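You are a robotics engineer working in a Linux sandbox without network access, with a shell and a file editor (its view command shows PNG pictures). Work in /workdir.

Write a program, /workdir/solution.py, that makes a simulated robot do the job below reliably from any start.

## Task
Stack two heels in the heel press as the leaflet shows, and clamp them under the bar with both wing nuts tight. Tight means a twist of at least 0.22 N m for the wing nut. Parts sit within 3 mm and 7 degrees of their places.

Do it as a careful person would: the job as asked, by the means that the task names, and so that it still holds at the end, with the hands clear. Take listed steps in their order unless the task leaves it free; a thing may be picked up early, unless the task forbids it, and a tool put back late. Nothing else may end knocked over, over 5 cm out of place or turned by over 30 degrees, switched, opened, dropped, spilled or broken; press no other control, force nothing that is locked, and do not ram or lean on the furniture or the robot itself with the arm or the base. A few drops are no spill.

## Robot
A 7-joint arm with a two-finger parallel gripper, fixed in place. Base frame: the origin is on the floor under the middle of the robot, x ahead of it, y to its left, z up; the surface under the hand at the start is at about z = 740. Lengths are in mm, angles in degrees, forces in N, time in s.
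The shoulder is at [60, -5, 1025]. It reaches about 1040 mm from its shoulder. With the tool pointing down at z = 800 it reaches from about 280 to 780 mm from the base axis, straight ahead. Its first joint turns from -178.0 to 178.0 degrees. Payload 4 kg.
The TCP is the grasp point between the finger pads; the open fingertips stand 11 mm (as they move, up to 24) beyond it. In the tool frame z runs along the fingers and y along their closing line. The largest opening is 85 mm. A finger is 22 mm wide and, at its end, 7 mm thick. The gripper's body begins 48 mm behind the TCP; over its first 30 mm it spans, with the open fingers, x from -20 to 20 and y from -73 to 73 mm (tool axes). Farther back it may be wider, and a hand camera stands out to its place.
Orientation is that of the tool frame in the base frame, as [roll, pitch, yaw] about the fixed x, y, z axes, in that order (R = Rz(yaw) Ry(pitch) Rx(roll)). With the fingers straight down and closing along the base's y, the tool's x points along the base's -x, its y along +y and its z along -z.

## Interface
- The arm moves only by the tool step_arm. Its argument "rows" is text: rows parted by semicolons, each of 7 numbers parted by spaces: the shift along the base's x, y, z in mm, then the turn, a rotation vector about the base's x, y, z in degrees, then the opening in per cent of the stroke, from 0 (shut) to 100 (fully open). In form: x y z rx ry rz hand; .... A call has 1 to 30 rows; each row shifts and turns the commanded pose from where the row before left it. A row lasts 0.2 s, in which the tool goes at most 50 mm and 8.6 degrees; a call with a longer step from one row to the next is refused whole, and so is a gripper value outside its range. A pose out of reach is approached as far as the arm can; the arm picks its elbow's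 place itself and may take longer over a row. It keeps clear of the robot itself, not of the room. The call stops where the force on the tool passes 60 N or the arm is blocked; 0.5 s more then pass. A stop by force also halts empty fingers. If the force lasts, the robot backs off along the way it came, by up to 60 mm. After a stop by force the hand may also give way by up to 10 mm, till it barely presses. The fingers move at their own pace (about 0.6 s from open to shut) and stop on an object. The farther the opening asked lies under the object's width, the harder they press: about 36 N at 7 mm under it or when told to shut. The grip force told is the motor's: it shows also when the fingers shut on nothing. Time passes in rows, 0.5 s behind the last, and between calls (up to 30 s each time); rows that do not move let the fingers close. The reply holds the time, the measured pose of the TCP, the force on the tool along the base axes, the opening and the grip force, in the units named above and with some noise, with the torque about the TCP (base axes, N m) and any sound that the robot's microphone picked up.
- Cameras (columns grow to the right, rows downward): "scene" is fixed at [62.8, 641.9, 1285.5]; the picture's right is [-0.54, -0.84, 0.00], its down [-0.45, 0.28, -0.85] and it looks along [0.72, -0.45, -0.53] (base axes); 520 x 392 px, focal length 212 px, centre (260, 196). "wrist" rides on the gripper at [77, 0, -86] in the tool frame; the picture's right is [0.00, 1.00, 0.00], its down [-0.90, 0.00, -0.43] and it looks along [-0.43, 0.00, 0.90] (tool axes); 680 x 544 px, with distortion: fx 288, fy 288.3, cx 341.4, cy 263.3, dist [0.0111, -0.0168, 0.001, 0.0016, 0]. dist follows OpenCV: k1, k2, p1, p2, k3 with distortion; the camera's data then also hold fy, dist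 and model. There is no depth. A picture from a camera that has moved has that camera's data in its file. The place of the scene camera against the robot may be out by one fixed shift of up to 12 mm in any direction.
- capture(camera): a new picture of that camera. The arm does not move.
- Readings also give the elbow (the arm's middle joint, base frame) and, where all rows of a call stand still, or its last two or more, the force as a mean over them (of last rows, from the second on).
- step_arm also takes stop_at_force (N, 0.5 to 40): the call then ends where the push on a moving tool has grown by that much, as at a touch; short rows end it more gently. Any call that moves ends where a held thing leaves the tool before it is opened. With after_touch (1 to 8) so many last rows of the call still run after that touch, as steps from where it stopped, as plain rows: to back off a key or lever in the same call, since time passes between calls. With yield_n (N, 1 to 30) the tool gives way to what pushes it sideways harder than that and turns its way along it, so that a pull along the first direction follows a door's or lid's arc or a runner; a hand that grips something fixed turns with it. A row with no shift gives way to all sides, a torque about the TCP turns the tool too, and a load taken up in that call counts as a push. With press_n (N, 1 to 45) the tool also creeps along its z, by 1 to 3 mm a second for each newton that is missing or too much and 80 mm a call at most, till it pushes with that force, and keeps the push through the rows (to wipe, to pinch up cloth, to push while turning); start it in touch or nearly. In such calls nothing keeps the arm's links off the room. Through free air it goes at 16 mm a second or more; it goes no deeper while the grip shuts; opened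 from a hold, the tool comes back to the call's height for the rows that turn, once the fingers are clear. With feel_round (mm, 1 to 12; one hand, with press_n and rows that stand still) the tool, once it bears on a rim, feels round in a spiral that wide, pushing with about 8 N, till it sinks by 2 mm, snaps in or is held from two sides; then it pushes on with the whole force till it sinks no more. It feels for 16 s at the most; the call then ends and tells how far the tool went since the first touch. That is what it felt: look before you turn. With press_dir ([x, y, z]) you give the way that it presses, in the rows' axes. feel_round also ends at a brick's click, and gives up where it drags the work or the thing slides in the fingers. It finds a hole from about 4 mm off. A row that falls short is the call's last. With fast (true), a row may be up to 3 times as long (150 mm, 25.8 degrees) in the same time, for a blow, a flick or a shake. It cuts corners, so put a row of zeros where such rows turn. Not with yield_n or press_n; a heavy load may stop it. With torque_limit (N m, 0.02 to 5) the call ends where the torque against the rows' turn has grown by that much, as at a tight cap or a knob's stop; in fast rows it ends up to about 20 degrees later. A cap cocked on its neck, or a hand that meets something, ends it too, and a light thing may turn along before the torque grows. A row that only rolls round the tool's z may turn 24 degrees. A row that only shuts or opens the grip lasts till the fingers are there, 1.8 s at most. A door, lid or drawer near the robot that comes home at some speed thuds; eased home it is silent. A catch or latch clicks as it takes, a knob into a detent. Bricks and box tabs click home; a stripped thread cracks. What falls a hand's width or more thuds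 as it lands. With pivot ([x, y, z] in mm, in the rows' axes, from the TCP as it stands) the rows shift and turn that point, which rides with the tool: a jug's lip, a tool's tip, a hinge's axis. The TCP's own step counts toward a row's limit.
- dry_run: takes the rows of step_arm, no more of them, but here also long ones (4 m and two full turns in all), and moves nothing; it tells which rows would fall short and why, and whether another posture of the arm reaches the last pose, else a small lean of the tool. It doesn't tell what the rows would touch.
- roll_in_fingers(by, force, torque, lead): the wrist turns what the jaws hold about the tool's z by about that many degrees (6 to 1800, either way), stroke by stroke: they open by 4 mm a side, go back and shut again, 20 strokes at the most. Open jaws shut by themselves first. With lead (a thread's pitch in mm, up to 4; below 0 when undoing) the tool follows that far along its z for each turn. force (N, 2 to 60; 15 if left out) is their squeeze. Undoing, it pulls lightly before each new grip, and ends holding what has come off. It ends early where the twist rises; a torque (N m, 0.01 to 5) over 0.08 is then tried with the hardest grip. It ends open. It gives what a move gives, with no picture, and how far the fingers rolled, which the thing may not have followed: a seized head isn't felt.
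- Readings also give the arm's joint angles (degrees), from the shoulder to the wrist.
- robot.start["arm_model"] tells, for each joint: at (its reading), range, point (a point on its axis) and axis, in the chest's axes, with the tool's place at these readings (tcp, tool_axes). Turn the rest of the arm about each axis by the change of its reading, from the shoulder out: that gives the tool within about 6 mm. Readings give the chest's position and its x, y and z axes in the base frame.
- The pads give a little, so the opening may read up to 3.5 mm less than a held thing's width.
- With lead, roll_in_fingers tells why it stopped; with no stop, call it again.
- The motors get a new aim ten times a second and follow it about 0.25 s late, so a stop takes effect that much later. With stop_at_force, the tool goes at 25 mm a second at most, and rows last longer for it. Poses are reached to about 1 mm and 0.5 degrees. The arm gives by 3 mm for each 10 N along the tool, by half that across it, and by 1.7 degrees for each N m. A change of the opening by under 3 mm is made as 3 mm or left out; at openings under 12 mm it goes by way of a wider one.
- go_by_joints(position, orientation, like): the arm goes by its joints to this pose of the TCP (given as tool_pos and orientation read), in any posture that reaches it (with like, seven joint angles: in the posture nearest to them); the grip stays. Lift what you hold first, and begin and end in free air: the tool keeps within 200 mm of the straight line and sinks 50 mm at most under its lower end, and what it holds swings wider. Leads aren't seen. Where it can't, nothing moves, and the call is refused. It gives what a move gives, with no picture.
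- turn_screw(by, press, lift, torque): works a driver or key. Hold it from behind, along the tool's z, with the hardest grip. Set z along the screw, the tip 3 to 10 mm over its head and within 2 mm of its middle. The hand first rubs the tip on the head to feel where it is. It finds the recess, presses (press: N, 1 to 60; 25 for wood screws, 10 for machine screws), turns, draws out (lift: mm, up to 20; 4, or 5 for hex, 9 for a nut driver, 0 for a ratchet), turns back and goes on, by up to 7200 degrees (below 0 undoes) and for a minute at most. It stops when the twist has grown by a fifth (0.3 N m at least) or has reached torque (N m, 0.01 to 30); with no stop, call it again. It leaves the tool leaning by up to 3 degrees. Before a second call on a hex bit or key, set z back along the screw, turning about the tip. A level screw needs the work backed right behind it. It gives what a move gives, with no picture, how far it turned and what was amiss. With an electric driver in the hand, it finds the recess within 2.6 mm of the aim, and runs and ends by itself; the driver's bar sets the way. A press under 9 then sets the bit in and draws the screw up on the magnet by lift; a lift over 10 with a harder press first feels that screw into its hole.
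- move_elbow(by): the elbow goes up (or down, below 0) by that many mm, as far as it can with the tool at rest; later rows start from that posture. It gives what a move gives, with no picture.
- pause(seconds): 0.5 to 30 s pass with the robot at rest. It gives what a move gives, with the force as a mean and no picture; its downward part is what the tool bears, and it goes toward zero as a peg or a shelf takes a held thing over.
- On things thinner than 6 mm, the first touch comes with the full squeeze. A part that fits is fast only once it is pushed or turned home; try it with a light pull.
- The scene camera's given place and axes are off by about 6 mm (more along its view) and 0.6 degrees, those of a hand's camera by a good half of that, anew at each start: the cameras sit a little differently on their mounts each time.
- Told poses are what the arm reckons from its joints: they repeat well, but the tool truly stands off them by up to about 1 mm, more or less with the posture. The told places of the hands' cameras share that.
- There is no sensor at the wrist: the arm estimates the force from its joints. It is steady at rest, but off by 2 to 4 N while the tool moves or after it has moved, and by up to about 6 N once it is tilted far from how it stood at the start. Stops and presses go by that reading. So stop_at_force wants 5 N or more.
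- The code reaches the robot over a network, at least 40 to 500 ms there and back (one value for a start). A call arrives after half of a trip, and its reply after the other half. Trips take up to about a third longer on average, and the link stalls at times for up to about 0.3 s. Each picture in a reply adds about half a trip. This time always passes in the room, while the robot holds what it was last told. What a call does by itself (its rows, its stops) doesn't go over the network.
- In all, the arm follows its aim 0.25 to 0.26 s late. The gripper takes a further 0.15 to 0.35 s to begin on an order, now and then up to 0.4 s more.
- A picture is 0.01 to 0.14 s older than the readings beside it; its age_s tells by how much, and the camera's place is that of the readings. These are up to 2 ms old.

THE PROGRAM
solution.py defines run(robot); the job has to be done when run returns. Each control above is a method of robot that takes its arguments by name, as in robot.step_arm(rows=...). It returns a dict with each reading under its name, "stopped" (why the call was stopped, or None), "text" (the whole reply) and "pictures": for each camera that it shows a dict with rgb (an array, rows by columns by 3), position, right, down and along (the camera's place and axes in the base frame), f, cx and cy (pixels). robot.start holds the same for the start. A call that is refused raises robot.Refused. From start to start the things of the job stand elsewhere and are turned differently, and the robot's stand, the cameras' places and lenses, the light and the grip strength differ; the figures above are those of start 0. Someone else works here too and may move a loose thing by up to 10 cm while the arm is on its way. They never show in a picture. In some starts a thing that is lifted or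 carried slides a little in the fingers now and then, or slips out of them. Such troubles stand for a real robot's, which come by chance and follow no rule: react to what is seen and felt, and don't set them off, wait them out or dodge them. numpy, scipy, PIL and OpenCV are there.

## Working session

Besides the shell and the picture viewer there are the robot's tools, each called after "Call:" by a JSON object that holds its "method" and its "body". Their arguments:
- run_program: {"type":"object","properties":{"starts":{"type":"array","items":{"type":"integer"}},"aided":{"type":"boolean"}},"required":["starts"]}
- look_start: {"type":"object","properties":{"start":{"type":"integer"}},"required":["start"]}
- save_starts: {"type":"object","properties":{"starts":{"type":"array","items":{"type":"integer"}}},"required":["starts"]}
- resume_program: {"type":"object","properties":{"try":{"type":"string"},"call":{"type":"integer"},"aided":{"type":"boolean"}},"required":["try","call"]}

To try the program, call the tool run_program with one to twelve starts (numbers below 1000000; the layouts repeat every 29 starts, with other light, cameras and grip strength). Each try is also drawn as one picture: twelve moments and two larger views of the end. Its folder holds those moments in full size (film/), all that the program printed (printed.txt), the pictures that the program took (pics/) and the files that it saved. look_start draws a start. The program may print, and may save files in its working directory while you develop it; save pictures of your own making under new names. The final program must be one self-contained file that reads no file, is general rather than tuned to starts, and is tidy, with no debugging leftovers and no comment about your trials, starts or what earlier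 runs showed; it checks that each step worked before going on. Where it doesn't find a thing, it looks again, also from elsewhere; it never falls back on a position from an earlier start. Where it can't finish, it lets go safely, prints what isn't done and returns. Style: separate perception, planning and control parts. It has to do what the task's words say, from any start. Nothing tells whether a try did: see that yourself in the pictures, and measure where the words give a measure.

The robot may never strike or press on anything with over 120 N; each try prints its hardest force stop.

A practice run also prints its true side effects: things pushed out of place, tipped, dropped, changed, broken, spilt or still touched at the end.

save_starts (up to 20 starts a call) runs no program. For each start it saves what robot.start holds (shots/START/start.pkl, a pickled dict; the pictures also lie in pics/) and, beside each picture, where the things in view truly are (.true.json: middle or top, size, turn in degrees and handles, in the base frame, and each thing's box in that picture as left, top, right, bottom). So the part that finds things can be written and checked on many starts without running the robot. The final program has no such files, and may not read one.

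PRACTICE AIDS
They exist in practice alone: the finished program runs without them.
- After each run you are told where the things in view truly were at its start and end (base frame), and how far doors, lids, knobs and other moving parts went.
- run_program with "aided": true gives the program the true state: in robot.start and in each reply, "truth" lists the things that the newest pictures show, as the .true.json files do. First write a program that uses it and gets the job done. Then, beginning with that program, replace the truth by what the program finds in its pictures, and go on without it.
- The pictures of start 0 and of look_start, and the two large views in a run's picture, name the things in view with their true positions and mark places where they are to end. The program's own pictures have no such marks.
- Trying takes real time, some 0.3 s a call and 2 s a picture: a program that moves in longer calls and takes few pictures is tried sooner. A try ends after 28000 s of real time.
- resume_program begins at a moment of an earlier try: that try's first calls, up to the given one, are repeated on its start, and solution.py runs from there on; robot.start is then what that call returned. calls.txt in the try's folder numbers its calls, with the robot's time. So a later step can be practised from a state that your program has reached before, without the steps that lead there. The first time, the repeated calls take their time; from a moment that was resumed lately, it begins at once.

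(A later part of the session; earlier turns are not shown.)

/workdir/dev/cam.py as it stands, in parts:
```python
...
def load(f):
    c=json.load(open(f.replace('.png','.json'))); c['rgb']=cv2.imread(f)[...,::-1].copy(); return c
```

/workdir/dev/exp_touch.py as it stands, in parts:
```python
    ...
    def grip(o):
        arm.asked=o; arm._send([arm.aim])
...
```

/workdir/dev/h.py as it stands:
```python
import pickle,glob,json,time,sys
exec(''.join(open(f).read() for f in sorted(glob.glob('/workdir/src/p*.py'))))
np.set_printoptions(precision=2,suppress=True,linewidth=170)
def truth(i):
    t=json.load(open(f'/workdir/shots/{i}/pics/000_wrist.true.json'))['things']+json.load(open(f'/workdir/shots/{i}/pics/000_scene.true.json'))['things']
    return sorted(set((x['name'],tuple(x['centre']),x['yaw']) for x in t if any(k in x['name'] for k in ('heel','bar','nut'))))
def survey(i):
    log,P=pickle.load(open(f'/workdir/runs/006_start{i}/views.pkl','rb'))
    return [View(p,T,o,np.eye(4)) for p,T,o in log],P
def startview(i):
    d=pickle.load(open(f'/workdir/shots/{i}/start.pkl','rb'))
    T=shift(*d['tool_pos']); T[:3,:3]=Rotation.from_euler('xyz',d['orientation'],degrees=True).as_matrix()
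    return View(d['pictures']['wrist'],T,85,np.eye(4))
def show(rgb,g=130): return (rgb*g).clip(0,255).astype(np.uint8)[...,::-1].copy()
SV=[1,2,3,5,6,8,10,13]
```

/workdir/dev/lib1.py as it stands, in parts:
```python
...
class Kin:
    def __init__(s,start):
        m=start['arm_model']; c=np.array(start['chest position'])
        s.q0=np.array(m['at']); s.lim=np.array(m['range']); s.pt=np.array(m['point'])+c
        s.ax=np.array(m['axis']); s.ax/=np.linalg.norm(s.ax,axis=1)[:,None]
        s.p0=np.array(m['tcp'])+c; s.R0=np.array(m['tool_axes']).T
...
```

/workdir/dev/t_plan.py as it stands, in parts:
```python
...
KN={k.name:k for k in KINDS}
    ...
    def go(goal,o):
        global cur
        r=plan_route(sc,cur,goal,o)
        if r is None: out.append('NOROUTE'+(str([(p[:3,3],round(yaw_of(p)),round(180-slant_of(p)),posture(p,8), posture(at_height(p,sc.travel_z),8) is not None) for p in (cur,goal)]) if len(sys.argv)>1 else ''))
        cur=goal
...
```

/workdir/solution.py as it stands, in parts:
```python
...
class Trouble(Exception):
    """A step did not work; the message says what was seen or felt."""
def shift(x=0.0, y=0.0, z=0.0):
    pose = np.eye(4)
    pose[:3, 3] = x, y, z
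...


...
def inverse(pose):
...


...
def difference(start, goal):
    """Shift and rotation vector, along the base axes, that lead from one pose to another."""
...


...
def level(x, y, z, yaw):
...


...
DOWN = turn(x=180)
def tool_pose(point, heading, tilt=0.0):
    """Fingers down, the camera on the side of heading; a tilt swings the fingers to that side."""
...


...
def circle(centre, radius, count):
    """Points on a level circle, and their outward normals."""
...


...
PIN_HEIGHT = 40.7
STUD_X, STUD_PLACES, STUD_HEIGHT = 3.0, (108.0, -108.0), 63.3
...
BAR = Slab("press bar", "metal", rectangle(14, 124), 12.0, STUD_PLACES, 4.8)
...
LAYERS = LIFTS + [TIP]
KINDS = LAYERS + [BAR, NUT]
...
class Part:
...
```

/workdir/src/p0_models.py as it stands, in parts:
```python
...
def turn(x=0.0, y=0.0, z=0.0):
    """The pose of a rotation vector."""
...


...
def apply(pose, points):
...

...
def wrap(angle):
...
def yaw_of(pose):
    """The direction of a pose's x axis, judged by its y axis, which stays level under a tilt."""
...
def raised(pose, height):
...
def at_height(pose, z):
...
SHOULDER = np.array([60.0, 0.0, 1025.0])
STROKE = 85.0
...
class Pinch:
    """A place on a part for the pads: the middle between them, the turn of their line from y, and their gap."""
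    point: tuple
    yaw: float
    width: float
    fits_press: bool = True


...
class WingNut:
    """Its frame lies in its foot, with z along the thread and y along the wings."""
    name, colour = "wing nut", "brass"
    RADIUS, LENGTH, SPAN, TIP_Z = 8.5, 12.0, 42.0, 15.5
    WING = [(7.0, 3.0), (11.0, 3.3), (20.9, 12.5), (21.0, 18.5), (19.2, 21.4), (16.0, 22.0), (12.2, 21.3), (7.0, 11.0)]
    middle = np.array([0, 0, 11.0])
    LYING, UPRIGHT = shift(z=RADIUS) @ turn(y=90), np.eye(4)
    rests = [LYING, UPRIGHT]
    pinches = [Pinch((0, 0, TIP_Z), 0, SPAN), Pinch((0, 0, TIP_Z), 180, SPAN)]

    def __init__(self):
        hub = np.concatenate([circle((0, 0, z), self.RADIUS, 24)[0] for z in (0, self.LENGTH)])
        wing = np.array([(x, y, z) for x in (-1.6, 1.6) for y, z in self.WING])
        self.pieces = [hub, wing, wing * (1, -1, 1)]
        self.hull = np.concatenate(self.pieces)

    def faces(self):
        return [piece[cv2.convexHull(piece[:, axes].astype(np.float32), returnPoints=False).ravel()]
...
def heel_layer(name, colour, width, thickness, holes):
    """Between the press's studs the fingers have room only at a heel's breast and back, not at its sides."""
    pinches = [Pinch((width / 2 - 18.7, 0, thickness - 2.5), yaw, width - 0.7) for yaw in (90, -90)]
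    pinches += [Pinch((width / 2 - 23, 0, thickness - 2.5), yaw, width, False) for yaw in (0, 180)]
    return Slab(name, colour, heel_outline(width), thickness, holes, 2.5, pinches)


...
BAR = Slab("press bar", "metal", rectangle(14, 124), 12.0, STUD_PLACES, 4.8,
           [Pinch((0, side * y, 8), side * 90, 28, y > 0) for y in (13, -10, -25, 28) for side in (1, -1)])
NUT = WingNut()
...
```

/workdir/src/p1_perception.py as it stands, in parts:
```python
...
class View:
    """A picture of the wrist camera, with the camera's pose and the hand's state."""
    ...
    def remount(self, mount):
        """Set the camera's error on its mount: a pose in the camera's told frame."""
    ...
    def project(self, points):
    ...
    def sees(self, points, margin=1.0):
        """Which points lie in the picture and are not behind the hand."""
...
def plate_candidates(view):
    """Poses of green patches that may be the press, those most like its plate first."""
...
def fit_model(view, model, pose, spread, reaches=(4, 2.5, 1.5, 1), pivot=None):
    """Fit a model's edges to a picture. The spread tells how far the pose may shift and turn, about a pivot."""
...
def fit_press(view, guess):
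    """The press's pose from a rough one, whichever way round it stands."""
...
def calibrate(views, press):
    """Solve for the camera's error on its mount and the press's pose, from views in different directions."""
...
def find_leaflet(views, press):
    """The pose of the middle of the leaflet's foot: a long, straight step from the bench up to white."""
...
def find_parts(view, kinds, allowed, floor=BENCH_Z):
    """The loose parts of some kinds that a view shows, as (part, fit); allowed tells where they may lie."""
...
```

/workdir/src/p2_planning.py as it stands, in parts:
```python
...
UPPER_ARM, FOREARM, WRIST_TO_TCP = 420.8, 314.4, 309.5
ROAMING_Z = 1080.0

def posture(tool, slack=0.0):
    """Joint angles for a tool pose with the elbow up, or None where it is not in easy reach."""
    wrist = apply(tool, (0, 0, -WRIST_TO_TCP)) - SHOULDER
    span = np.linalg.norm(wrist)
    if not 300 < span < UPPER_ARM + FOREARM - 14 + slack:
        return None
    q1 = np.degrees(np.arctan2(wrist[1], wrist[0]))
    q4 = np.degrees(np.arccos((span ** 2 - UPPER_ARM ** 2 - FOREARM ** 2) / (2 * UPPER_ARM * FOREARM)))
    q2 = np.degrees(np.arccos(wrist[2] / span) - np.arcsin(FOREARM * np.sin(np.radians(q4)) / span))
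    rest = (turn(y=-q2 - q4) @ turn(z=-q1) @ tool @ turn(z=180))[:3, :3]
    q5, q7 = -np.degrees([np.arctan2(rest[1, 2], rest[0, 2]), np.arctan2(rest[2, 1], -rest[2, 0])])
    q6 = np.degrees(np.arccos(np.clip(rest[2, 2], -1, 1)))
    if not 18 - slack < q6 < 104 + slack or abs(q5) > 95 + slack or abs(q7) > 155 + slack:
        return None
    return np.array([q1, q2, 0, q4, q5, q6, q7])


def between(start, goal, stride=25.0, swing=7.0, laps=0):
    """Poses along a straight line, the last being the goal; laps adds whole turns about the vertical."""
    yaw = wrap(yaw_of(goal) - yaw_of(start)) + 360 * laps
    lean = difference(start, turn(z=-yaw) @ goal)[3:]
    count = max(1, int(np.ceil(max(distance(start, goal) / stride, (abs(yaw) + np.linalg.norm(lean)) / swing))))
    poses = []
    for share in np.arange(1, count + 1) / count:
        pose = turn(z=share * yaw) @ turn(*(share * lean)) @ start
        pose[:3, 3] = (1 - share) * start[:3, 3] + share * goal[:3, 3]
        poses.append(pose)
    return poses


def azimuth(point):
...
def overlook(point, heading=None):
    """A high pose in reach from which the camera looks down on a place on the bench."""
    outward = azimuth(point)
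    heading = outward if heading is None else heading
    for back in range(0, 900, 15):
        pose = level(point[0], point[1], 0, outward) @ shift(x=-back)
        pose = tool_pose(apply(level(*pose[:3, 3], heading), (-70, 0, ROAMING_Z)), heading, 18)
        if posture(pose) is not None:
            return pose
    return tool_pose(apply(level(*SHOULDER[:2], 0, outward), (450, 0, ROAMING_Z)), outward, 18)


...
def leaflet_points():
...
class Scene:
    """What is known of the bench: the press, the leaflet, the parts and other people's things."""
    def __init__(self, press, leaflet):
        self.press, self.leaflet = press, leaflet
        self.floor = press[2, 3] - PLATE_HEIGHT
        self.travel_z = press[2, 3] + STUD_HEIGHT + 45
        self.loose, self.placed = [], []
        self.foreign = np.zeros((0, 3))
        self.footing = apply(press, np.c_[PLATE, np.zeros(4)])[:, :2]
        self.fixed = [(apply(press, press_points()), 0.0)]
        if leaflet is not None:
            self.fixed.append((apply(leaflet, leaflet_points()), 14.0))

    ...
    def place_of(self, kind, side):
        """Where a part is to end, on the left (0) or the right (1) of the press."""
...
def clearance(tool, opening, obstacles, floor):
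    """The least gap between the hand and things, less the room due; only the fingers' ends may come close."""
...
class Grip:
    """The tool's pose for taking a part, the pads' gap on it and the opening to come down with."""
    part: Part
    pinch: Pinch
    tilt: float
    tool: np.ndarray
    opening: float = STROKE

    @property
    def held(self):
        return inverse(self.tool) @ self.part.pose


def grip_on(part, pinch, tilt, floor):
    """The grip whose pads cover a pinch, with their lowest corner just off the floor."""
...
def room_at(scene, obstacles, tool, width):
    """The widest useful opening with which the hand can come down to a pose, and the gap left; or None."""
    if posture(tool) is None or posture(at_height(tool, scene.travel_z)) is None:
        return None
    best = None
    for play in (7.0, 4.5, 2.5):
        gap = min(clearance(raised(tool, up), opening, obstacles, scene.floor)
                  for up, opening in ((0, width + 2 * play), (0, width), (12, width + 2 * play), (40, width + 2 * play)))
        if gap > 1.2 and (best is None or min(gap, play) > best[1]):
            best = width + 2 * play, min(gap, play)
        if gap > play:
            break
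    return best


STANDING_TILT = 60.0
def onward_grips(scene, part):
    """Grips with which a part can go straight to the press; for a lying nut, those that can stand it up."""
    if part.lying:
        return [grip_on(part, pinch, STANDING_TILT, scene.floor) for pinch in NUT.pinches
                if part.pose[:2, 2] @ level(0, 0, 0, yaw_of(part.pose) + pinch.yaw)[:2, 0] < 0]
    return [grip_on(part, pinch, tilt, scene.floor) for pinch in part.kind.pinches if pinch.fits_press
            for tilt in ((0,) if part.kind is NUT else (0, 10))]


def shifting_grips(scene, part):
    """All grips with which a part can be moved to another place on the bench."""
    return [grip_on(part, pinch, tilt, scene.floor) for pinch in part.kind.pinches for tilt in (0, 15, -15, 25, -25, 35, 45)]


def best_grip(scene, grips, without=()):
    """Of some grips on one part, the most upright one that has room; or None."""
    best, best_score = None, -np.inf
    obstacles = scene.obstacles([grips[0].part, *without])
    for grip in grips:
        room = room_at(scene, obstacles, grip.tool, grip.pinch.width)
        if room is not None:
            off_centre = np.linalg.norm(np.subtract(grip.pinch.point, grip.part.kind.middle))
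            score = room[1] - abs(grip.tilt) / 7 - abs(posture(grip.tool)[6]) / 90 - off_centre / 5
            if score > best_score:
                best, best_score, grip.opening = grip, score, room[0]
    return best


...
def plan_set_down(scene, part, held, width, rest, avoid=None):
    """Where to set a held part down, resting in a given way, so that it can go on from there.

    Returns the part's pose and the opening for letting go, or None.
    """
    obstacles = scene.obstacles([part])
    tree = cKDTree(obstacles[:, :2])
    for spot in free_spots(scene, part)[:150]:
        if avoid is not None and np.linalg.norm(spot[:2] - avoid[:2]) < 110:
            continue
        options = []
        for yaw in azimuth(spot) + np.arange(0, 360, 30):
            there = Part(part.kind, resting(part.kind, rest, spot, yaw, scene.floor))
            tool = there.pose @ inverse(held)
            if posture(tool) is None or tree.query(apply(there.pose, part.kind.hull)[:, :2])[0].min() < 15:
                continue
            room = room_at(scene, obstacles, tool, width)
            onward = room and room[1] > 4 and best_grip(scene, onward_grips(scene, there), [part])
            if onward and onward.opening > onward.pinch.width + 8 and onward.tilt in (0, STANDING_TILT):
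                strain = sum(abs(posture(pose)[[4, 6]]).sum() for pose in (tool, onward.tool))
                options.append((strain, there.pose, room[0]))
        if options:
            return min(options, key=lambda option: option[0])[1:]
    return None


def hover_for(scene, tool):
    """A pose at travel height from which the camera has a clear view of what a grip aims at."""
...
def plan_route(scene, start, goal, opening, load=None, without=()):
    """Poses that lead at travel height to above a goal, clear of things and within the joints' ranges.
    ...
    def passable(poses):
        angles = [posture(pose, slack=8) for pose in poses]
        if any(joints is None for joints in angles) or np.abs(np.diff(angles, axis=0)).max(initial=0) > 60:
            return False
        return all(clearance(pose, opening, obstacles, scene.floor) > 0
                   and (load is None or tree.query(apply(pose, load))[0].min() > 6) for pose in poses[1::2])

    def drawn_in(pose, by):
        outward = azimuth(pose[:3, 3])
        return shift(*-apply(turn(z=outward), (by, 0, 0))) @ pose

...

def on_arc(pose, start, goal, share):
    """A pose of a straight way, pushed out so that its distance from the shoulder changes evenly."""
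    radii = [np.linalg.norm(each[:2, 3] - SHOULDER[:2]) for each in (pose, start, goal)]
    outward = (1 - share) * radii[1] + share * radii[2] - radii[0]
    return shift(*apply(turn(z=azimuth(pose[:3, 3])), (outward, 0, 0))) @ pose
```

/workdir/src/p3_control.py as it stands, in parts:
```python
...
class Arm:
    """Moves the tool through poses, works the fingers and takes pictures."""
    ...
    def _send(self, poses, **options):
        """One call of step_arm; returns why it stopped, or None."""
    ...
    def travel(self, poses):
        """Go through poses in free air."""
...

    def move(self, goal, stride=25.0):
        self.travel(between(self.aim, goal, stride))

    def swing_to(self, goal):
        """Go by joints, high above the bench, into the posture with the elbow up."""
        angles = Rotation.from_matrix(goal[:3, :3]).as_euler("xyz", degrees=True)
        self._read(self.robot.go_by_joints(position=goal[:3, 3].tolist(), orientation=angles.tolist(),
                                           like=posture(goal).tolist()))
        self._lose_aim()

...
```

```bash
cd /workdir; python3 - <<'E'
import pickle
d=pickle.load(open('shots/0/start.pkl','rb'))
for j in d['arm_model']['joints'] if 'joints' in d['arm_model'] else [d['arm_model']]: print(j)
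p='/workdir/src/p2_planning.py'; s=open(p).read()
a=s.index("def posture("); b=s.index("def between(")
s=s[:a]+'''def arm_demands(tool):
    """What a tool pose asks of the arm with its elbow up: stretch, angles of joints 1, 2 and 4, wrist bend and twist."""
    wrist = apply(tool, (0, 0, -WRIST_TO_TCP)) - SHOULDER
    span = np.linalg.norm(wrist)
    q1 = np.degrees(np.arctan2(wrist[1], wrist[0]))
    q4 = np.arccos(np.clip((span ** 2 - UPPER_ARM ** 2 - FOREARM ** 2) / (2 * UPPER_ARM * FOREARM), -1, 1))
    q2 = np.degrees(np.arccos(wrist[2] / span) - np.arcsin(np.clip(FOREARM * np.sin(q4) / span, -1, 1)))
    forearm = (turn(z=q1) @ turn(y=q2 + np.degrees(q4)))[:3, 2]
    bend = np.degrees(np.arccos(np.clip(forearm @ tool[:3, 2], -1, 1)))
    return span, q1, q2, np.degrees(q4), bend, wrap(yaw_of(tool) - q1)


def reachable(tool, slack=0.0):
    span, *_, bend, twist = arm_demands(tool)
    return 310 - slack < span < UPPER_ARM + FOREARM - 14 + slack and bend < 102 + slack and abs(twist) < 150 + slack


def strain(tool):
    """How far a pose is from the arm's easiest: about 1 for a quarter turn of the wrist."""
    span, *_, bend, twist = arm_demands(tool)
    return (twist / 90) ** 2 + (max(0, bend - 60) / 30) ** 2 + (max(0, span - 680) / 40) ** 2


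def posture(tool):
    """Joint angles, with the elbow up, for a pose in which the fingers point about downward."""
    _, q1, q2, q4, bend, twist = arm_demands(tool)
    return [q1, q2, 0.0, q4, 0.0, bend, twist]


'''+s[b:]
s=s.replace("        if posture(pose) is not None:\n","        if reachable(pose):\n")
s=s.replace("if posture(tool) is None or posture(at_height(tool, scene.travel_z)) is None:","if not (reachable(tool) and reachable(at_height(tool, scene.travel_z))):")
s=s.replace("abs(posture(grip.tool)[6]) / 90","strain(grip.tool)")
s=s.replace("if posture(tool) is None or tree","if not reachable(tool) or tree")
s=s.replace("""                strain = sum(abs(posture(pose)[[4, 6]]).sum() for pose in (tool, onward.tool))
                options.append((strain, there.pose, room[0]))""","""                options.append((strain(tool) + strain(onward.tool), there.pose, room[0]))""")
s=s.replace("""        angles = [posture(pose, slack=8) for pose in poses]
        if any(joints is None for joints in angles) or np.abs(np.diff(angles, axis=0)).max(initial=0) > 60:
            return False""","""        if not all(reachable(pose, slack=10) for pose in poses):
            return False""")
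s=s.replace("leaflet_points()), 14.0)","leaflet_points()), 8.0)")
s=s.replace('''    pinch: Pinch
''','''    pinch: Pinch
''')
s=s.replace('''    return [grip_on(part, pinch, tilt, scene.floor) for pinch in part.kind.pinches for tilt in (0, 15, -15, 25, -25, 35, 45)]''','''    pinches = part.kind.pinches + (NUT.lengthwise if part.lying else [])
    return [grip_on(part, pinch, tilt, scene.floor) for pinch in pinches for tilt in (0, 15, -15, 25, -25, 35, 45)]''')
s=s.replace("""            off_centre = np.linalg.norm(np.subtract(grip.pinch.point, grip.part.kind.middle))
            score = room[1] - abs(grip.tilt) / 7 - strain(grip.tool) - off_centre / 5""","""            score = room[1] - abs(grip.tilt) / 7 - strain(grip.tool) - grip.pinch.doubt""")
s=s.replace("""        return [grip_on(part, pinch, STANDING_TILT, scene.floor) for pinch in NUT.pinches
                if part.pose""","""        return [grip_on(part, pinch, STANDING_TILT, scene.floor) for pinch in NUT.pinches
                if pinch.fits_press and part.pose""")
open(p,'w').write(s)
p='/workdir/src/p3_control.py'; s=open(p).read()
s=s.replace("like=posture(goal).tolist()","like=[float(q) for q in posture(goal)]")
open(p,'w').write(s)
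p='/workdir/src/p0_models.py'; s=open(p).read()
s=s.replace('''    """A place on a part for the pads: the middle between them, the turn of their line from y, and their gap."""''','''    """A place on a part for the pads: the middle between them, the turn of their line from y, and their gap.

    With doubt, it holds less surely; only some pinches leave the fingers room in the press.
    """''')
s=s.replace('''    fits_press: bool = True
''','''    doubt: float = 0.0
    fits_press: bool = False
''')
s=s.replace('''    pinches = [Pinch((0, 0, TIP_Z), 0, SPAN), Pinch((0, 0, TIP_Z), 180, SPAN)]
''','''    pinches = [Pinch((0, 0, TIP_Z), 0, SPAN, 0, True), Pinch((0, 0, TIP_Z), 180, SPAN, 0, True)]
    lying_pinches = [Pinch((0, 0, z), yaw, 42.0, 2) for z in (10, 21) for yaw in (0, 180)]
    lying_pinches += [Pinch((0, 0, 10), yaw, 20.0, 4) for yaw in (90, -90)]
''')
s=s.replace('''    pinches = [Pinch((width / 2 - 18.7, 0, thickness - 2.5), yaw, width - 0.7) for yaw in (90, -90)]
    pinches += [Pinch((width / 2 - 23, 0, thickness - 2.5), yaw, width, False) for yaw in (0, 180)]
''','''    radius, z = width / 2, thickness - 2.5
    pinches = [Pinch((radius - 18.7, 0, z), yaw, width - 0.7, 0, True) for yaw in (90, -90)]
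    pinches += [Pinch((radius - 23, 0, z), yaw, width) for yaw in (0, 180)]
    for side in (1, -1):
        corner = np.array([-radius - 1, side * (radius - 1.5)])
        length = np.linalg.norm(corner)
        middle = (radius - 19, 0) + corner * (length - radius) / (2 * length)
        across = np.degrees(np.arctan2(corner[1], corner[0]))
        pinches += [Pinch((*middle, z), across + yaw, length + radius, 3) for yaw in (90, -90)]
''')
s=s.replace("[Pinch((0, side * y, 8), side * 90, 28, y > 0) for y in (13, -10, -25, 28) for side in (1, -1)])","[Pinch((0, side * y, 8), side * 90, 28, abs(y - 13) / 6, y > 0)\n            for y in (13, 28, -5, -25) for side in (1, -1)])")
open(p,'w').write(s)
p='/workdir/src/p2_planning.py'; s=open(p).read()
s=s.replace("NUT.lengthwise","NUT.lying_pinches")
s=s.replace("""        gap = min(clearance(raised(tool, up), opening, obstacles, scene.floor)
                  for up, opening in ((0, width + 2 * play), (0, width), (12, width + 2 * play), (40, width + 2 * play)))
        if gap > 1.2 and (best is None or min(gap, play) > best[1]):
            best = width + 2 * play, min(gap, play)""","""        wide = min(width + 2 * play, STROKE)
        gap = min(clearance(raised(tool, up), opening, obstacles, scene.floor)
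                  for up, opening in ((0, wide), (0, width), (12, wide), (40, wide)))
        if gap > 1.2 and (best is None or min(gap, play) > best[1]):
            best = wide, min(gap, play)""")
open(p,'w').write(s)
E
python3 dev/t_plan.py
```

```text
{'at': [5.33, 13.02, -33.9, 87.29, 7.3, 81.89, 140.43], 'range': [[-175.0, 175.0], [-126.0, 126.0], [-175.0, 175.0], [2.0, 145.0], [-175.0, 175.0], [-117.0, 117.0], [-175.0, 175.0]], 'point': [[60.0, 0.0, -128.4], [60.5, -5.4, 0.0], [108.3, -7.3, 205.0], [151.5, 2.1, 410.7], [306.7, 138.5, 382.2], [387.4, 205.4, 367.3], [387.3, 205.6, 199.8]], 'axis': [[0.0, 0.0, 1.0], [-0.0929, 0.9957, 0.0], [-0.2243, -0.0209, -0.9743], [-0.6182, 0.7759, 0.1257], [-0.7631, -0.6308, 0.1408], [-0.6371, 0.7708, -0.0001], [-0.0003, -0.0001, 1.0]], 'slides': [False, False, False, False, False, False, False], 'tcp': [387.4, 205.6, 57.8], 'tool_axes': [[-1.0, -0.0001, -0.0003], [-0.0001, 1.0, 0.0001], [0.0003, 0.0001, -1.0]]}
1 1s NOROUTE | largest:s-25/14 D0/14 | largest:D0/14 | large:D0/14 | large:D0/14 | medium:s-15/14 D0/14 | medium:D0/14 | small:D0/14 | small:D0/14 | rubber:D0/14 | rubber:D0/14 | press:D0/14 | wing:s0/5 s60/14 D0/14 | wing:s0/14 s60/14 D0/14
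2 3s NOROUTE | largest:D0/14 | largest:D0/14 | large:s-15/14 D0/14 | large:D0/14 | medium:D0/14 | medium:D0/14 | small:D0/14 | small:D0/14 | rubber:D0/14 | rubber:D0/14 | press:D0/9 | wing:s0/14 s60/14 D0/14 | wing:s0/14 s60/14 D0/14
3 1s NOROUTE | largest:D0/14 | largest:D0/14 | large:D0/14 | large:D0/14 | medium:D0/14 | medium:D0/14 | small:D0/14 | small:D0/14 | rubber:D0/14 | rubber:D0/14 | press:D0/9 | wing:s60/14 D0/14 | wing:s60/14 D0/14
5 1s NOROUTE | largest:D0/14 | largest:D0/14 | large:D0/9 | large:D0/14 | medium:D0/14 | medium:s-15/14 D0/14 | small:D0/14 | small:s-25/9 D0/14 | rubber:D0/14 | rubber:D0/14 | press:D0/14 | wing:s60/14 D0/14 | wing:s0/14 s60/14 D0/14
6 1s NOROUTE | largest:D0/14 | largest:D0/14 | large:D10/14 | large:s-25/14 D0/14 | medium:D0/14 | medium:D0/14 | small:D0/14 | small:D0/14 | rubber:D10/14 | rubber:s-15/14 D0/14 | press:D0/14 | wing:s0/14 s60/14 D0/14 | wing:s0/14 s60/14 D0/14
8 1s NOROUTE | largest:D0/14 | largest:D0/14 | large:D0/14 | large:D0/14 | medium:D0/14 | medium:D0/14 | small:D0/14 | small:s0/14 D0/14 | rubber:D0/14 | rubber:D0/14 | press:D0/14 | wing:s0/14 s60/14 D0/14 | wing:s0/14 s60/14 D0/14
10 1s largest:D0/14 | largest:s-15/14 D0/14 | large:s-25/14 D0/14 | large:D0/14 | medium:D0/14 | medium:D0/14 | small:D0/14 | small:D0/9 | rubber:D0/14 | rubber:D0/14 | press:D0/14 | wing:s0/14 s60/14 D0/14 | wing:s0/14 s60/14 D0/14
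13 1s NOROUTE | largest:D0/14 | largest:s-15/14 D0/14 | large:D0/14 | large:D0/14 | medium:s-15/14 D0/14 | NOROUTE | medium:s45/14 D0/14 | small:D0/14 | small:D0/14 | rubber:D0/14 | rubber:D0/14 | press:D0/14 | wing:s60/14 D0/14 | wing:s60/14 D0/14
```

```bash
cd /workdir; sed -i "s/posture(p,8), posture(at_height(p,sc.travel_z),8) is not None/np.array(arm_demands(p)), round(clearance(at_height(p,sc.travel_z),o,sc.obstacles(),sc.floor))/" dev/t_plan.py; python3 dev/t_plan.py v | tr '|' '\n' | grep NOROUTE
```

```text
1 2s NOROUTE[(array([514.21, 371.78, 863.44]), -135, 0, array([ 605.32,   39.3 ,   46.64,   70.  ,   63.36, -174.67]), 67), (array([379.51, 720.47, 863.44]), 74, 25, array([669.48,  64.52,  58.89,  49.37,  47.17,   9.48]), 134)] 
2 3s NOROUTE[(array([443.84, 372.32, 864.51]), -135, 0, array([ 555.12,   44.13,   40.22,   83.  ,   56.77, -178.87]), 67), (array([316.75, 514.27, 761.4 ]), 110, 0, array([576.63,  63.47,  53.25,  77.65,  49.1 ,  46.53]), 70)] 
3 1s NOROUTE[(array([576.88, -50.35, 864.1 ]), 180, 0, array([ 540.17,   -5.56,   38.51,   86.56,   54.92, -174.49]), 67), (array([497.24, 337.25, 760.98]), 72, 0, array([554.06,  37.64,  50.99,  83.26,  45.75,  34.36]), 142)] 
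5 1s NOROUTE[(array([628.26,   0.64, 864.8 ]), -180, 0, array([ 587.55,    0.06,   44.19,   74.82,   60.99, -179.77]), 67), (array([509.77,  99.22, 761.68]), -74, 0, array([462.89,  12.44,  42.94, 103.47,  33.59, -86.44]), 78)] 
6 1s NOROUTE[(array([677.88,  -0.33, 864.62]), -180, 0, array([ 635.62,   -0.03,   50.79,   61.05,   68.17, -179.73]), 67), (array([ 651.75, -295.29,  761.5 ]), -111, 0, array([662.93, -26.52,  64.13,  51.82,  64.05, -84.48]), 142)] 
8 1s NOROUTE[(array([527.55, 100.24, 864.54]), -180, 0, array([500.87,  12.1 ,  34.01,  95.43,  50.55, 167.94]), 67), (array([426.75, 262.73, 761.42]), 70, 0, array([453.48,  35.62,  42.24, 105.4 ,  32.35,  34.38]), 74)] 
13 1s NOROUTE[(array([676.62, -49.24, 863.62]), -180, 0, array([ 636.07,   -4.57,   50.95,   60.9 ,   68.15, -175.18]), 67), (array([674.8 , 155.08, 760.5 ]), 96, 0, array([635.65,  14.16,  60.3 ,  61.04,  58.67,  81.84]), 91)] 
 NOROUTE[(array([849.79, 280.71, 763.74]), 155, 45, array([700.63,  32.25,  78.3 ,  35.67,  50.45, 122.75]), 122), (array([672.87, 201.65, 763.74]), -101, 45, array([572.47,  -1.32,  61.66,  78.71,  51.59, -99.78]), 122)] 
```

```bash
cd /workdir; sed -i "s/wrap(yaw_of(tool) - q1)/wrap(yaw_of(tool @ DOWN) - q1)/" src/p2_planning.py; python3 dev/t_plan.py v
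```

```text
1 2s largest:s25/14 D0/14 | largest:D0/14 | large:D0/14 | large:D0/14 | medium:s15/14 D0/14 | medium:D0/14 | small:D0/14 | small:D0/14 | rubber:D0/14 | rubber:D0/14 | press:D0/14 | NOROUTE[(array([302.02, 444.7 , 763.17]), 121, 0, array([ 508.54,   61.44,   46.53,   93.75,   39.72, -120.1 ]), 89), (array([360.71, 348.34, 863.44]), -59, 60, array([456.11,  15.18,  49.08, 104.87,  69.92, 106.16]), 77)] | wing:s0/5 s60/14 D0/14 | NOROUTE[(array([302.94, 467.64, 763.17]), -87, 0, array([529.13,  62.55,  48.38,  89.12,  42.5 ,  30.24]), 76), (array([308.17, 360.44, 863.44]), -87, 60, array([277.28,  19.54,  43.07, 138.78,  60.55,  73.25]), 115)] | NOROUTE[(array([308.17, 360.44, 863.44]), -87, 60, array([277.28,  19.54,  43.07, 138.78,  60.55,  73.25]), 115), (array([303.53, 455.59, 761.53]), -87, 60, array([336.08,  36.21,  61.4 , 128.02,  65.47,  56.58]), 70)] | wing:s0/14 s60/14 D0/14
2 3s largest:D0/14 | largest:D0/14 | large:s15/14 D0/14 | large:D0/14 | medium:D0/14 | medium:D0/14 | small:D0/14 | small:D0/14 | rubber:D0/14 | rubber:D0/14 | press:D0/5 | wing:s25/14 s60/14 D0/14 | NOROUTE[(array([556.32, 166.6 , 766.34]), 79, 15, array([ 568.38,   25.64,   52.96,   79.74,   57.15, -126.29]), 133), (array([537.2 ,  64.94, 864.51]), -101, 60, array([471.51, -24.9 ,  49.93, 101.69,  70.21, 104.25]), 115)] | wing:s15/14 s60/14 D0/14
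3 1s largest:D0/14 | largest:D0/14 | large:D0/14 | large:D0/14 | medium:D0/14 | medium:D0/14 | small:D0/14 | small:D0/14 | rubber:D0/14 | rubber:D0/14 | press:D0/9 | wing:s60/14 D0/14 | wing:s60/14 D0/14
5 1s largest:D0/14 | largest:D0/14 | large:D0/9 | large:D10/14 | medium:D0/14 | medium:s15/14 D0/14 | small:D0/14 | small:s35/14 D0/14 | rubber:D0/14 | rubber:D0/14 | press:D0/14 | wing:s60/14 D0/14 | NOROUTE[(array([527.05, 198.56, 767.09]), 83, 25, array([ 584.17,   34.24,   56.35,   75.7 ,   66.36, -131.05]), 84), (array([513.97,  89.09, 864.8 ]), -97, 60, array([457.83, -22.75,  49.01, 104.51,  70.03, 105.94]), 64)] | wing:s25/14 s60/14 D0/14
6 2s largest:D0/14 | largest:D0/14 | large:D10/14 | large:s25/14 D0/14 | medium:D0/14 | medium:D0/14 | small:D0/14 | small:D0/14 | rubber:D10/14 | rubber:s15/14 D0/14 | press:D0/14 | NOROUTE[(array([536.47, 194.63, 764.35]), 83, 0, array([ 517.  ,   22.22,   47.15,   91.87,   40.98, -119.57]), 138), (array([522.74,  88.18, 864.62]), -97, 60, array([463.87, -22.52,  49.42, 103.27,  70.11, 105.17]), 115)] | wing:s0/14 s60/14 D0/14 | wing:s0/14 s60/14 D0/14
8 1s largest:D0/14 | largest:D0/14 | large:D0/14 | large:D0/14 | medium:D0/14 | medium:D0/14 | small:D0/14 | small:s0/14 D0/14 | rubber:D0/14 | rubber:D0/14 | press:D0/14 | wing:s0/14 s60/14 D0/14 | NOROUTE[(array([463.21, 321.87, 764.27]), -22, 0, array([518.22,  38.6 ,  47.27,  91.6 ,  41.14, 119.57]), 91), (array([363.58, 361.78, 864.54]), 158, 60, array([ 464.74,   83.23,   49.49,  103.09,   70.11, -105.07]), 115)] | wing:s0/14 s60/14 D0/14
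10 1s largest:D10/14 | largest:D10/14 | large:s35/14 D0/14 | large:D0/14 | medium:D0/14 | medium:D0/14 | small:D0/14 | small:D0/9 | rubber:D0/14 | rubber:D0/14 | press:D0/14 | NOROUTE[(array([410.24, 373.82, 763.78]), -14, 0, array([514.53,  46.86,  46.99,  92.42,  40.59, 119.56]), 138), (array([305.91, 399.  , 864.05]), 166, 60, array([ 462.17,   91.82,   49.38,  103.62,   70.05, -105.39]), 115)] | wing:s0/14 s60/14 D0/14 | wing:s0/14 s60/14 D0/14
13 1s largest:D0/14 | largest:s15/14 D0/14 | large:D0/14 | large:D0/14 | medium:D10/14 | medium:s45/14 D0/14 | small:D0/14 | small:D0/14 | rubber:D0/14 | rubber:D0/14 | press:D0/14 | wing:s60/14 D0/14 | wing:s60/14 D0/14
```

```bash
cd /workdir; python3 - <<'E'
p='/workdir/src/p2_planning.py'; s=open(p).read()
s=s.replace("return 310 - slack < span","return 295 - slack < span")
s=s.replace("def between(start, goal, stride=25.0, swing=7.0, laps=0):","def between(start, goal, stride=35.0, swing=7.5, laps=0):")
s=s.replace("""        if room is not None:
            score""","""        if room is not None and reachable(hover_for(scene, grip.tool)):
            score""")
a=s.index("    def drawn_in(pose, by):"); b=s.index("def on_arc(")
s=s[:a]+'''    def eased(pose, inward, upright):
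        point = pose[:3, 3] - apply(turn(z=azimuth(pose[:3, 3])), (inward, 0, 0))
        return tool_pose(point, yaw_of(pose @ DOWN)) if upright else shift(*(point - pose[:3, 3])) @ pose

    ways = sorted(itertools.product((0, 60, 130, 200), (0, 60, 130, 200), (0, 1)), key=sum)
    for (ins, outs, upright), bulge, laps in itertools.product(ways, (False, True), (0, 1, -1)):
        a, b = eased(first, ins, upright), eased(last, outs, upright)
        middle = between(a, b, laps=laps)
        if bulge:
            middle = [on_arc(pose, a, b, (index + 1) / len(middle)) for index, pose in enumerate(middle)]
        poses = between(first, a) + middle + between(b, last)
        if passable(poses):
            return between(start, first) + poses
    return None


'''+s[b:]
open(p,'w').write(s)

p='/workdir/src/p3_control.py'; s=open(p).read()
s=s.replace('''    def move(self, goal, stride=25.0):
        self.travel(between(self.aim, goal, stride))
''','''    def move(self, goal, stride=35.0):
        self.travel(between(self.aim, goal, stride))

    def feel(self, goal, force, stride=2.5):
        """Go slowly straight to a pose, ending early at a touch; returns how far short the tool stayed."""
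        poses = between(self.aim, goal, stride)
        for first in range(0, len(poses), 30):
            if self._send(poses[first:first + 30], stop_at_force=force):
                break
        return self.pose[2, 3] - goal[2, 3]

    def work_fingers(self, opening):
        if abs(opening - self.asked) > 0.5:
            self.asked = opening
            self._send([self.aim])
''')
open(p,'w').write(s)

p='/workdir/src/p1_perception.py'; s=open(p).read()
s+='''

def fit_held(view, kind, expected, pinch):
    """The pose of a part in the fingers, which may have slid or turned between the pads."""
    pivot = shift(*(apply(expected, pinch.point) - view.tool[:3, 3])) @ view.tool
    return fit_model(view, kind.edges, expected, (3, 1, 1, 0.7, 3, 3), pivot=pivot)
'''
open(p,'w').write(s)
E
python3 dev/t_plan.py v | grep -c NOROUTE
cat > src/p4_job.py <<'E'


# ======================================================================================
# The job
# ======================================================================================

class Job:
    """Finds the things, brings each part to its place and checks it there."""

    def __init__(self, robot):
        self.robot, self.arm = robot, Arm(robot)
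        self.scene = None

    # ---- Looking around ----

    def find_press(self):
        """Look where the first picture shows something like the press, then all along the bench."""
        arm = self.arm
        first = View(self.robot.start["pictures"]["wrist"], arm.pose, arm.opening, arm.mount)
        places = [pose[:3, 3] for pose in plate_candidates(first)[:2]]
        places += [apply(level(*SHOULDER[:2], 0, angle), (560, 0, 0)) for angle in (0, 35, -35, 70, -70)]
        arm.move(at_height(arm.aim, max(arm.aim[2, 3], ROAMING_Z + 30)))
        for place in places:
            arm.swing_to(overlook(place))
            view = arm.look()
            for guess in plate_candidates(view)[:3]:
                fit = fit_press(view, guess)
                if fit.support > 0.55 and fit.seen > 0.7:
                    return fit.pose, view
        raise Trouble("the heel press was not found")

    def overlook_bench(self, press, places):
        views = []
        for x, y in places:
            self.arm.move(overlook(apply(press, (x, y, 0)), yaw_of(press)), 45)
            views.append(self.arm.look())
        return views

    def get_bearings(self):
        """Find the press, the leaflet and the parts, and calibrate the camera on the press."""
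        arm = self.arm
        press, view = self.find_press()
        views = [view] + self.overlook_bench(press, ((0, 330), (0, -330), (110, 0)))
        close = []
        for x, y, z, heading, tilt in ((-60, 0, 200, 0, 0), (-60, 0, 110, 0, 0), (-70, 0, 130, 0, 25),
                                       (-25, 30, 150, -80, 0), (-25, -30, 150, 80, 0), (-30, 0, 130, 135, 0)):
            arm.move(tool_pose(apply(press, (x, y, z)), yaw_of(press) + heading, tilt), 45)
            close.append(arm.look())
        arm.mount, press = calibrate(close, press)
        for view in views + close:
            view.remount(arm.mount)
        self.scene = Scene(press, find_leaflet(views, press))
        self.note_parts(views)

    def note_parts(self, views):
        scene = self.scene

        def allowed(_view, point):
            x, y, _ = apply(inverse(scene.press), point)
            depth, across, _ = apply(inverse(scene.leaflet), point)
            return abs(y) < 560 and not (abs(x) < 54 and abs(y) < 134) and not (depth > 0 and abs(across) < 210)

        found = [(fit.support - np.linalg.norm(part.middle - view.eye) / 2000, part) for view in views
                 for part, fit in find_parts(view, KINDS, allowed, scene.floor)]
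        scene.loose = []
        for _, part in sorted(found, key=lambda item: -item[0]):
            if all(np.linalg.norm(part.middle - other.middle) > 18 for other in scene.loose):
                scene.loose.append(part)
        scene.footing = np.r_[scene.footing, [part.middle[:2] for part in scene.loose]]

    # ---- Moving parts ----

    def go_over(self, goal, part=None, held=None):
        """Travel to above a tool pose, with or without a part."""
        load = None if held is None else apply(held, part.kind.hull)
        route = plan_route(self.scene, self.arm.aim, goal, self.arm.opening, load, [] if held is None else [part])
        if route is None:
            raise Trouble("no clear way was found for the hand")
        self.arm.travel(route)

    def take(self, grip):
        """Look closely at a part, grip it and lift it; returns its pose in the hand."""
        arm, scene, part = self.arm, self.scene, grip.part
        arm.work_fingers(grip.opening)
        self.go_over(hover_for(scene, grip.tool))
        fit = fit_resting(arm.look(), part.kind, part.pose)
        if fit.support < 0.6:
            raise Trouble(f"the {part.kind.name} is not where it was seen")
        part.pose = fit.pose
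        grip = grip_on(part, grip.pinch, grip.tilt, scene.floor)
        self.go_over(grip.tool)
        arm.move(raised(grip.tool, 20))
        if arm.feel(grip.tool, 8) > 2:
            raise Trouble(f"the fingers met something beside the {part.kind.name}")
        arm.work_fingers(grip.pinch.width - 9)
        if not -5 < arm.opening - grip.pinch.width < 3:
            raise Trouble(f"the fingers did not shut on the {part.kind.name} as they should")
        held = inverse(arm.pose) @ part.pose
        arm.move(at_height(arm.aim, scene.travel_z), 20)
        return held

    def see_held(self, part, pinch, held):
        view = self.arm.look()
        fit = fit_held(view, part.kind, view.tool @ held, pinch)
        if fit.support < 0.55:
            raise Trouble(f"the {part.kind.name} was not made out in the fingers")
        return inverse(view.tool) @ fit.pose

    def let_go(self, opening):
        self.arm.work_fingers(opening)
        self.arm.move(raised(self.arm.aim, 15), 8)
        self.arm.move(at_height(self.arm.aim, self.scene.travel_z))

    def move_on_bench(self, grip, rest):
        """Take a part and set it down at a free spot, resting in a given way."""
        arm, scene, part = self.arm, self.scene, grip.part
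        held = self.see_held(part, grip.pinch, self.take(grip))
        plan = plan_set_down(scene, part, held, grip.pinch.width, rest)
        if plan is None:
            raise Trouble(f"no free spot was found for the {part.kind.name}")
        pose, opening = plan
        self.go_over(pose @ inverse(held), part, held)
        held = self.see_held(part, grip.pinch, held)
        tool = pose @ inverse(held)
        arm.move(raised(tool, 10))
        arm.feel(raised(tool, -2), 6, 1.0)
        part.pose = pose
        self.let_go(opening)

    def seat(self, grip, place):
        """Take a part and lower it over the pins or studs into its place."""
        arm, scene, part = self.arm, self.scene, grip.part
        held = self.take(grip)
        if part.kind is BAR:
            place = min((place, place @ turn(z=180)), key=lambda pose: strain(pose @ inverse(held)))
        self.go_over(place @ inverse(held), part, held)
        held = self.see_held(part, grip.pinch, held)
        tool = place @ inverse(held)
        entry = scene.press[2, 3] + (STUD_HEIGHT if part.kind is BAR else PIN_HEIGHT) - place[2, 3]
        arm.move(raised(tool, entry + 5))
        short = arm.feel(raised(tool, -1), 14) - 1
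        if short > 1.5:
            raise Trouble(f"the {part.kind.name} stopped {short:.0f} mm short of its place")
        self.let_go(grip.pinch.width + 10)
        scene.loose.remove(part)
        part.pose = place
        scene.placed.append(part)

    def bring(self, kind, side):
        scene = self.scene
        for _ in range(4):
            part = next(part for part in scene.loose if part.kind is kind)
            grip = best_grip(scene, onward_grips(scene, part))
            if grip is None:
                self.move_on_bench(best_grip(scene, shifting_grips(scene, part)), kind.rests[0])
            elif part.lying:
                self.move_on_bench(grip, NUT.UPRIGHT)
            elif kind is NUT:
                return self.screw_on(grip, side)
            else:
                return self.seat(grip, scene.place_of(kind, side))

    def do(self):
        self.get_bearings()
        for kind in LAYERS:
            for side in (0, 1):
                self.bring(kind, side)
        self.bring(BAR, 0)


def run(robot):
    Job(robot).do()
E
cat > dev/hooks.py <<'E'

# ---- dev hooks ----
import pickle,time,traceback,os
np.set_printoptions(precision=2,suppress=True,linewidth=200)
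LOG=open('log.txt','w'); CALLS=[0]; T0=time.time()
def log(*a): print('[%d]'%CALLS[0],*a,file=LOG,flush=True)
class Proxy:
    def __init__(s,r): s.r=r; s.start=r.start; s.Refused=r.Refused
    def __getattr__(s,n):
        f=getattr(s.r,n)
        def g(**k):
            CALLS[0]+=1; rep=f(**k)
            if n=='capture': LASTPIC[0]=rep['pictures'][k['camera']]
            elif rep.get('stopped') or k.get('stop_at_force') or k.get('torque_limit') or k.get('press_n'):
                log('  ',n,{a:b for a,b in k.items() if a!='rows'},'pos',rep['tool_pos'],'F',rep['wrist_force'],'T',rep['ft_torque'],'w',rep['gripper_width'],(rep.get('stopped') or '')[:90])
            for line in rep.get('text','').split('\n'):
                if 'sound' in line or 'heard' in line: log('   SOUND',line)
            return rep
        return g
LASTPIC=[None]
def overlay(view,model,pose,name,half=None):
    e=model(apply(inverse(pose),view.eye)); P=apply(pose,e.points); px=view.project(P); vis=view.sees(P)
    c=(px.min(0)+px.max(0))/2; h=half or max(50,(px.max(0)-px.min(0)).max()/2+25); k=200/h
    M=np.array([[k,0,200-k*c[0]],[0,k,200-k*c[1]]])
    im=cv2.warpAffine((view.rgb*130).clip(0,255).astype(np.uint8)[...,::-1].copy(),M,(400,400),flags=cv2.INTER_CUBIC)
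    for q,v in zip(px,vis): cv2.circle(im,tuple(np.round((k*(q-c)+200)*16).astype(int)),12,(0,255,0) if v else (255,0,255),-1,cv2.LINE_AA,4)
    os.makedirs('ov',exist_ok=True); cv2.imwrite('ov/%03d_%s.png'%(CALLS[0],name),im)
_look=Arm.look
def look(self):
    v=_look(self); v.saved=(LASTPIC[0],self.pose.copy(),self.opening,self.mount.copy()); return v
Arm.look=look
def keep(view,name,**k):
    os.makedirs('fits',exist_ok=True); pickle.dump(dict(view=view.saved,**k),open('fits/%03d_%s.pkl'%(CALLS[0],name),'wb'))
_fit_held=fit_held
def fit_held(view,kind,expected,pinch,*a):
    f=_fit_held(view,kind,expected,pinch,*a); T=inverse(view.tool)
    log('held',kind.name,'sup %.2f seen %.2f'%(f.support,f.seen),'moved',difference(T@expected@shift(*pinch.point),T@f.pose@shift(*pinch.point)),'w',view.opening)
    overlay(view,kind.edges,f.pose,'held'); keep(view,'held',kind=kind.name,expected=expected,pinch=vars(pinch),pose=f.pose); return f
def dump_scene(job):
    sc=job.scene; KN=lambda L:[(p.kind.name,p.pose) for p in L]
    os.makedirs('state',exist_ok=True)
    pickle.dump(dict(press=sc.press,leaflet=sc.leaflet,loose=KN(sc.loose),placed=KN(sc.placed),footing=sc.footing,foreign=sc.foreign,mount=job.arm.mount,asked=job.arm.asked,aim=job.arm.aim),open('state/%d.pkl'%CALLS[0],'wb'))
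def load_scene(job,path):
    d=pickle.load(open(path,'rb')); K={k.name:k for k in KINDS}
    sc=job.scene=Scene(d['press'],d['leaflet']); sc.loose=[Part(K[n],p) for n,p in d['loose']]; sc.placed=[Part(K[n],p) for n,p in d['placed']]
    sc.footing=d['footing']; sc.foreign=d['foreign']; job.arm.mount=d['mount']; job.arm.asked=d['asked']; job.arm.aim=d['aim']; job.arm.landings=10
    CALLS[0]=int(os.path.basename(path)[:-4])
def _wrap(name,before=None,after=None):
    f=getattr(Job,name)
    def g(self,*a,**k):
        if before: before(self,*a,**k)
        try: r=f(self,*a,**k)
        except Trouble as e: log('TROUBLE in',name,e); raise
        if after: after(self,r,*a,**k)
        return r
    setattr(Job,name,g)
_wrap('bring',lambda j,k,s:(log('=== bring',k.name,s,'clock',j.arm.reply['clock'],'real %.0f'%(time.time()-T0),'joints',j.arm.joints.round()),dump_scene(j)))
_wrap('take',lambda j,g:log('take',g.part.kind.name,g.part.middle,'tilt',g.tilt,'pinch',g.pinch.yaw,round(g.pinch.width,1),'open',round(g.opening,1)))
_wrap('note_parts',None,lambda j,r,*a:log('parts',[(p.kind.name.split()[0],p.middle[:2].round().tolist()) for p in j.scene.loose]))
_fit_resting=fit_resting
def fit_resting(view,kind,guess,*a):
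    f=_fit_resting(view,kind,guess,*a)
    if traceback.extract_stack(limit=2)[0].name not in('find_parts','<listcomp>') and hasattr(view,'saved'):
        log('rest',kind.name,'sup %.2f seen %.2f'%(f.support,f.seen),'moved',difference(guess@shift(*kind.middle),f.pose@shift(*kind.middle)))
        overlay(view,kind.edges,f.pose,'rest'); keep(view,'rest',kind=kind.name,expected=guess,pose=f.pose)
    return f
_run=run
def run(robot): _run(Proxy(robot))
E
cat > dev/build.sh <<'E'
#!/bin/bash
cd /workdir; cat src/p*.py "$@" > solution.py; python3 -c "import ast;ast.parse(open('solution.py').read())"
E
dev/build.sh dev/hooks.py
```

```text
0
```

Call:
{"method": "run_program", "body": {"starts": [0]}}

```text
start 0: the program ran to its end; ended at 385 s after 217 calls; force stops 0; side effects: none; picture: runs/008_start0/film.png
truly, at the start (base frame, mm): largest heel lift middle [755.0, 289.0, 744.0], turned -75.0 degrees; large heel lift middle [475.0, -363.0, 744.0], turned 86.0 degrees; medium heel lift middle [691.0, 431.0, 744.0], turned 84.0 degrees; small heel lift middle [613.0, -195.0, 744.0], turned 178.0 degrees; rubber heel tip middle [509.0, 300.0, 744.0], turned 147.0 degrees; largest heel lift middle [680.0, -324.0, 744.0], turned -94.0 degrees; large heel lift middle [729.0, 49.0, 744.0], turned -38.0 degrees; medium heel lift middle [429.0, 87.0, 744.0], turned 110.0 degrees; small heel lift middle [730.0, 194.0, 744.0], turned -107.0 degrees; rubber heel tip middle [438.0, -269.0, 744.0], turned -138.0 degrees; press bar middle [519.0, -21.0, 746.0], turned -91.0 degrees; wing nut middle [564.0, 197.0, 748.0], turned -27.0 degrees; wing nut middle [512.0, -236.0, 748.0], turned 14.0 degrees
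truly, at the end (base frame, mm): largest heel lift middle [637.0, -46.0, 760.0], turned -90.0 degrees; large heel lift middle [635.0, -46.0, 769.0], turned -90.0 degrees; medium heel lift middle [633.0, 46.0, 778.0], turned -90.0 degrees; small heel lift middle [630.0, 46.0, 787.0], turned -90.0 degrees; rubber heel tip middle [629.0, 49.0, 801.0], turned -90.0 degrees; largest heel lift middle [636.0, 47.0, 760.0], turned -90.0 degrees; large heel lift middle [635.0, 47.0, 769.0], turned -90.0 degrees; medium heel lift middle [632.0, -47.0, 778.0], turned -90.0 degrees; small heel lift middle [630.0, -46.0, 787.0], turned -90.0 degrees; rubber heel tip middle [629.0, -45.0, 796.0], turned -90.0 degrees; press bar middle [630.0, -1.0, 809.0], turned -90.0 degrees; wing nut middle [564.0, 197.0, 748.0], turned -27.0 degrees; heel leaflet middle [917.0, -10.0, 873.0], turned -90.0 degrees
```

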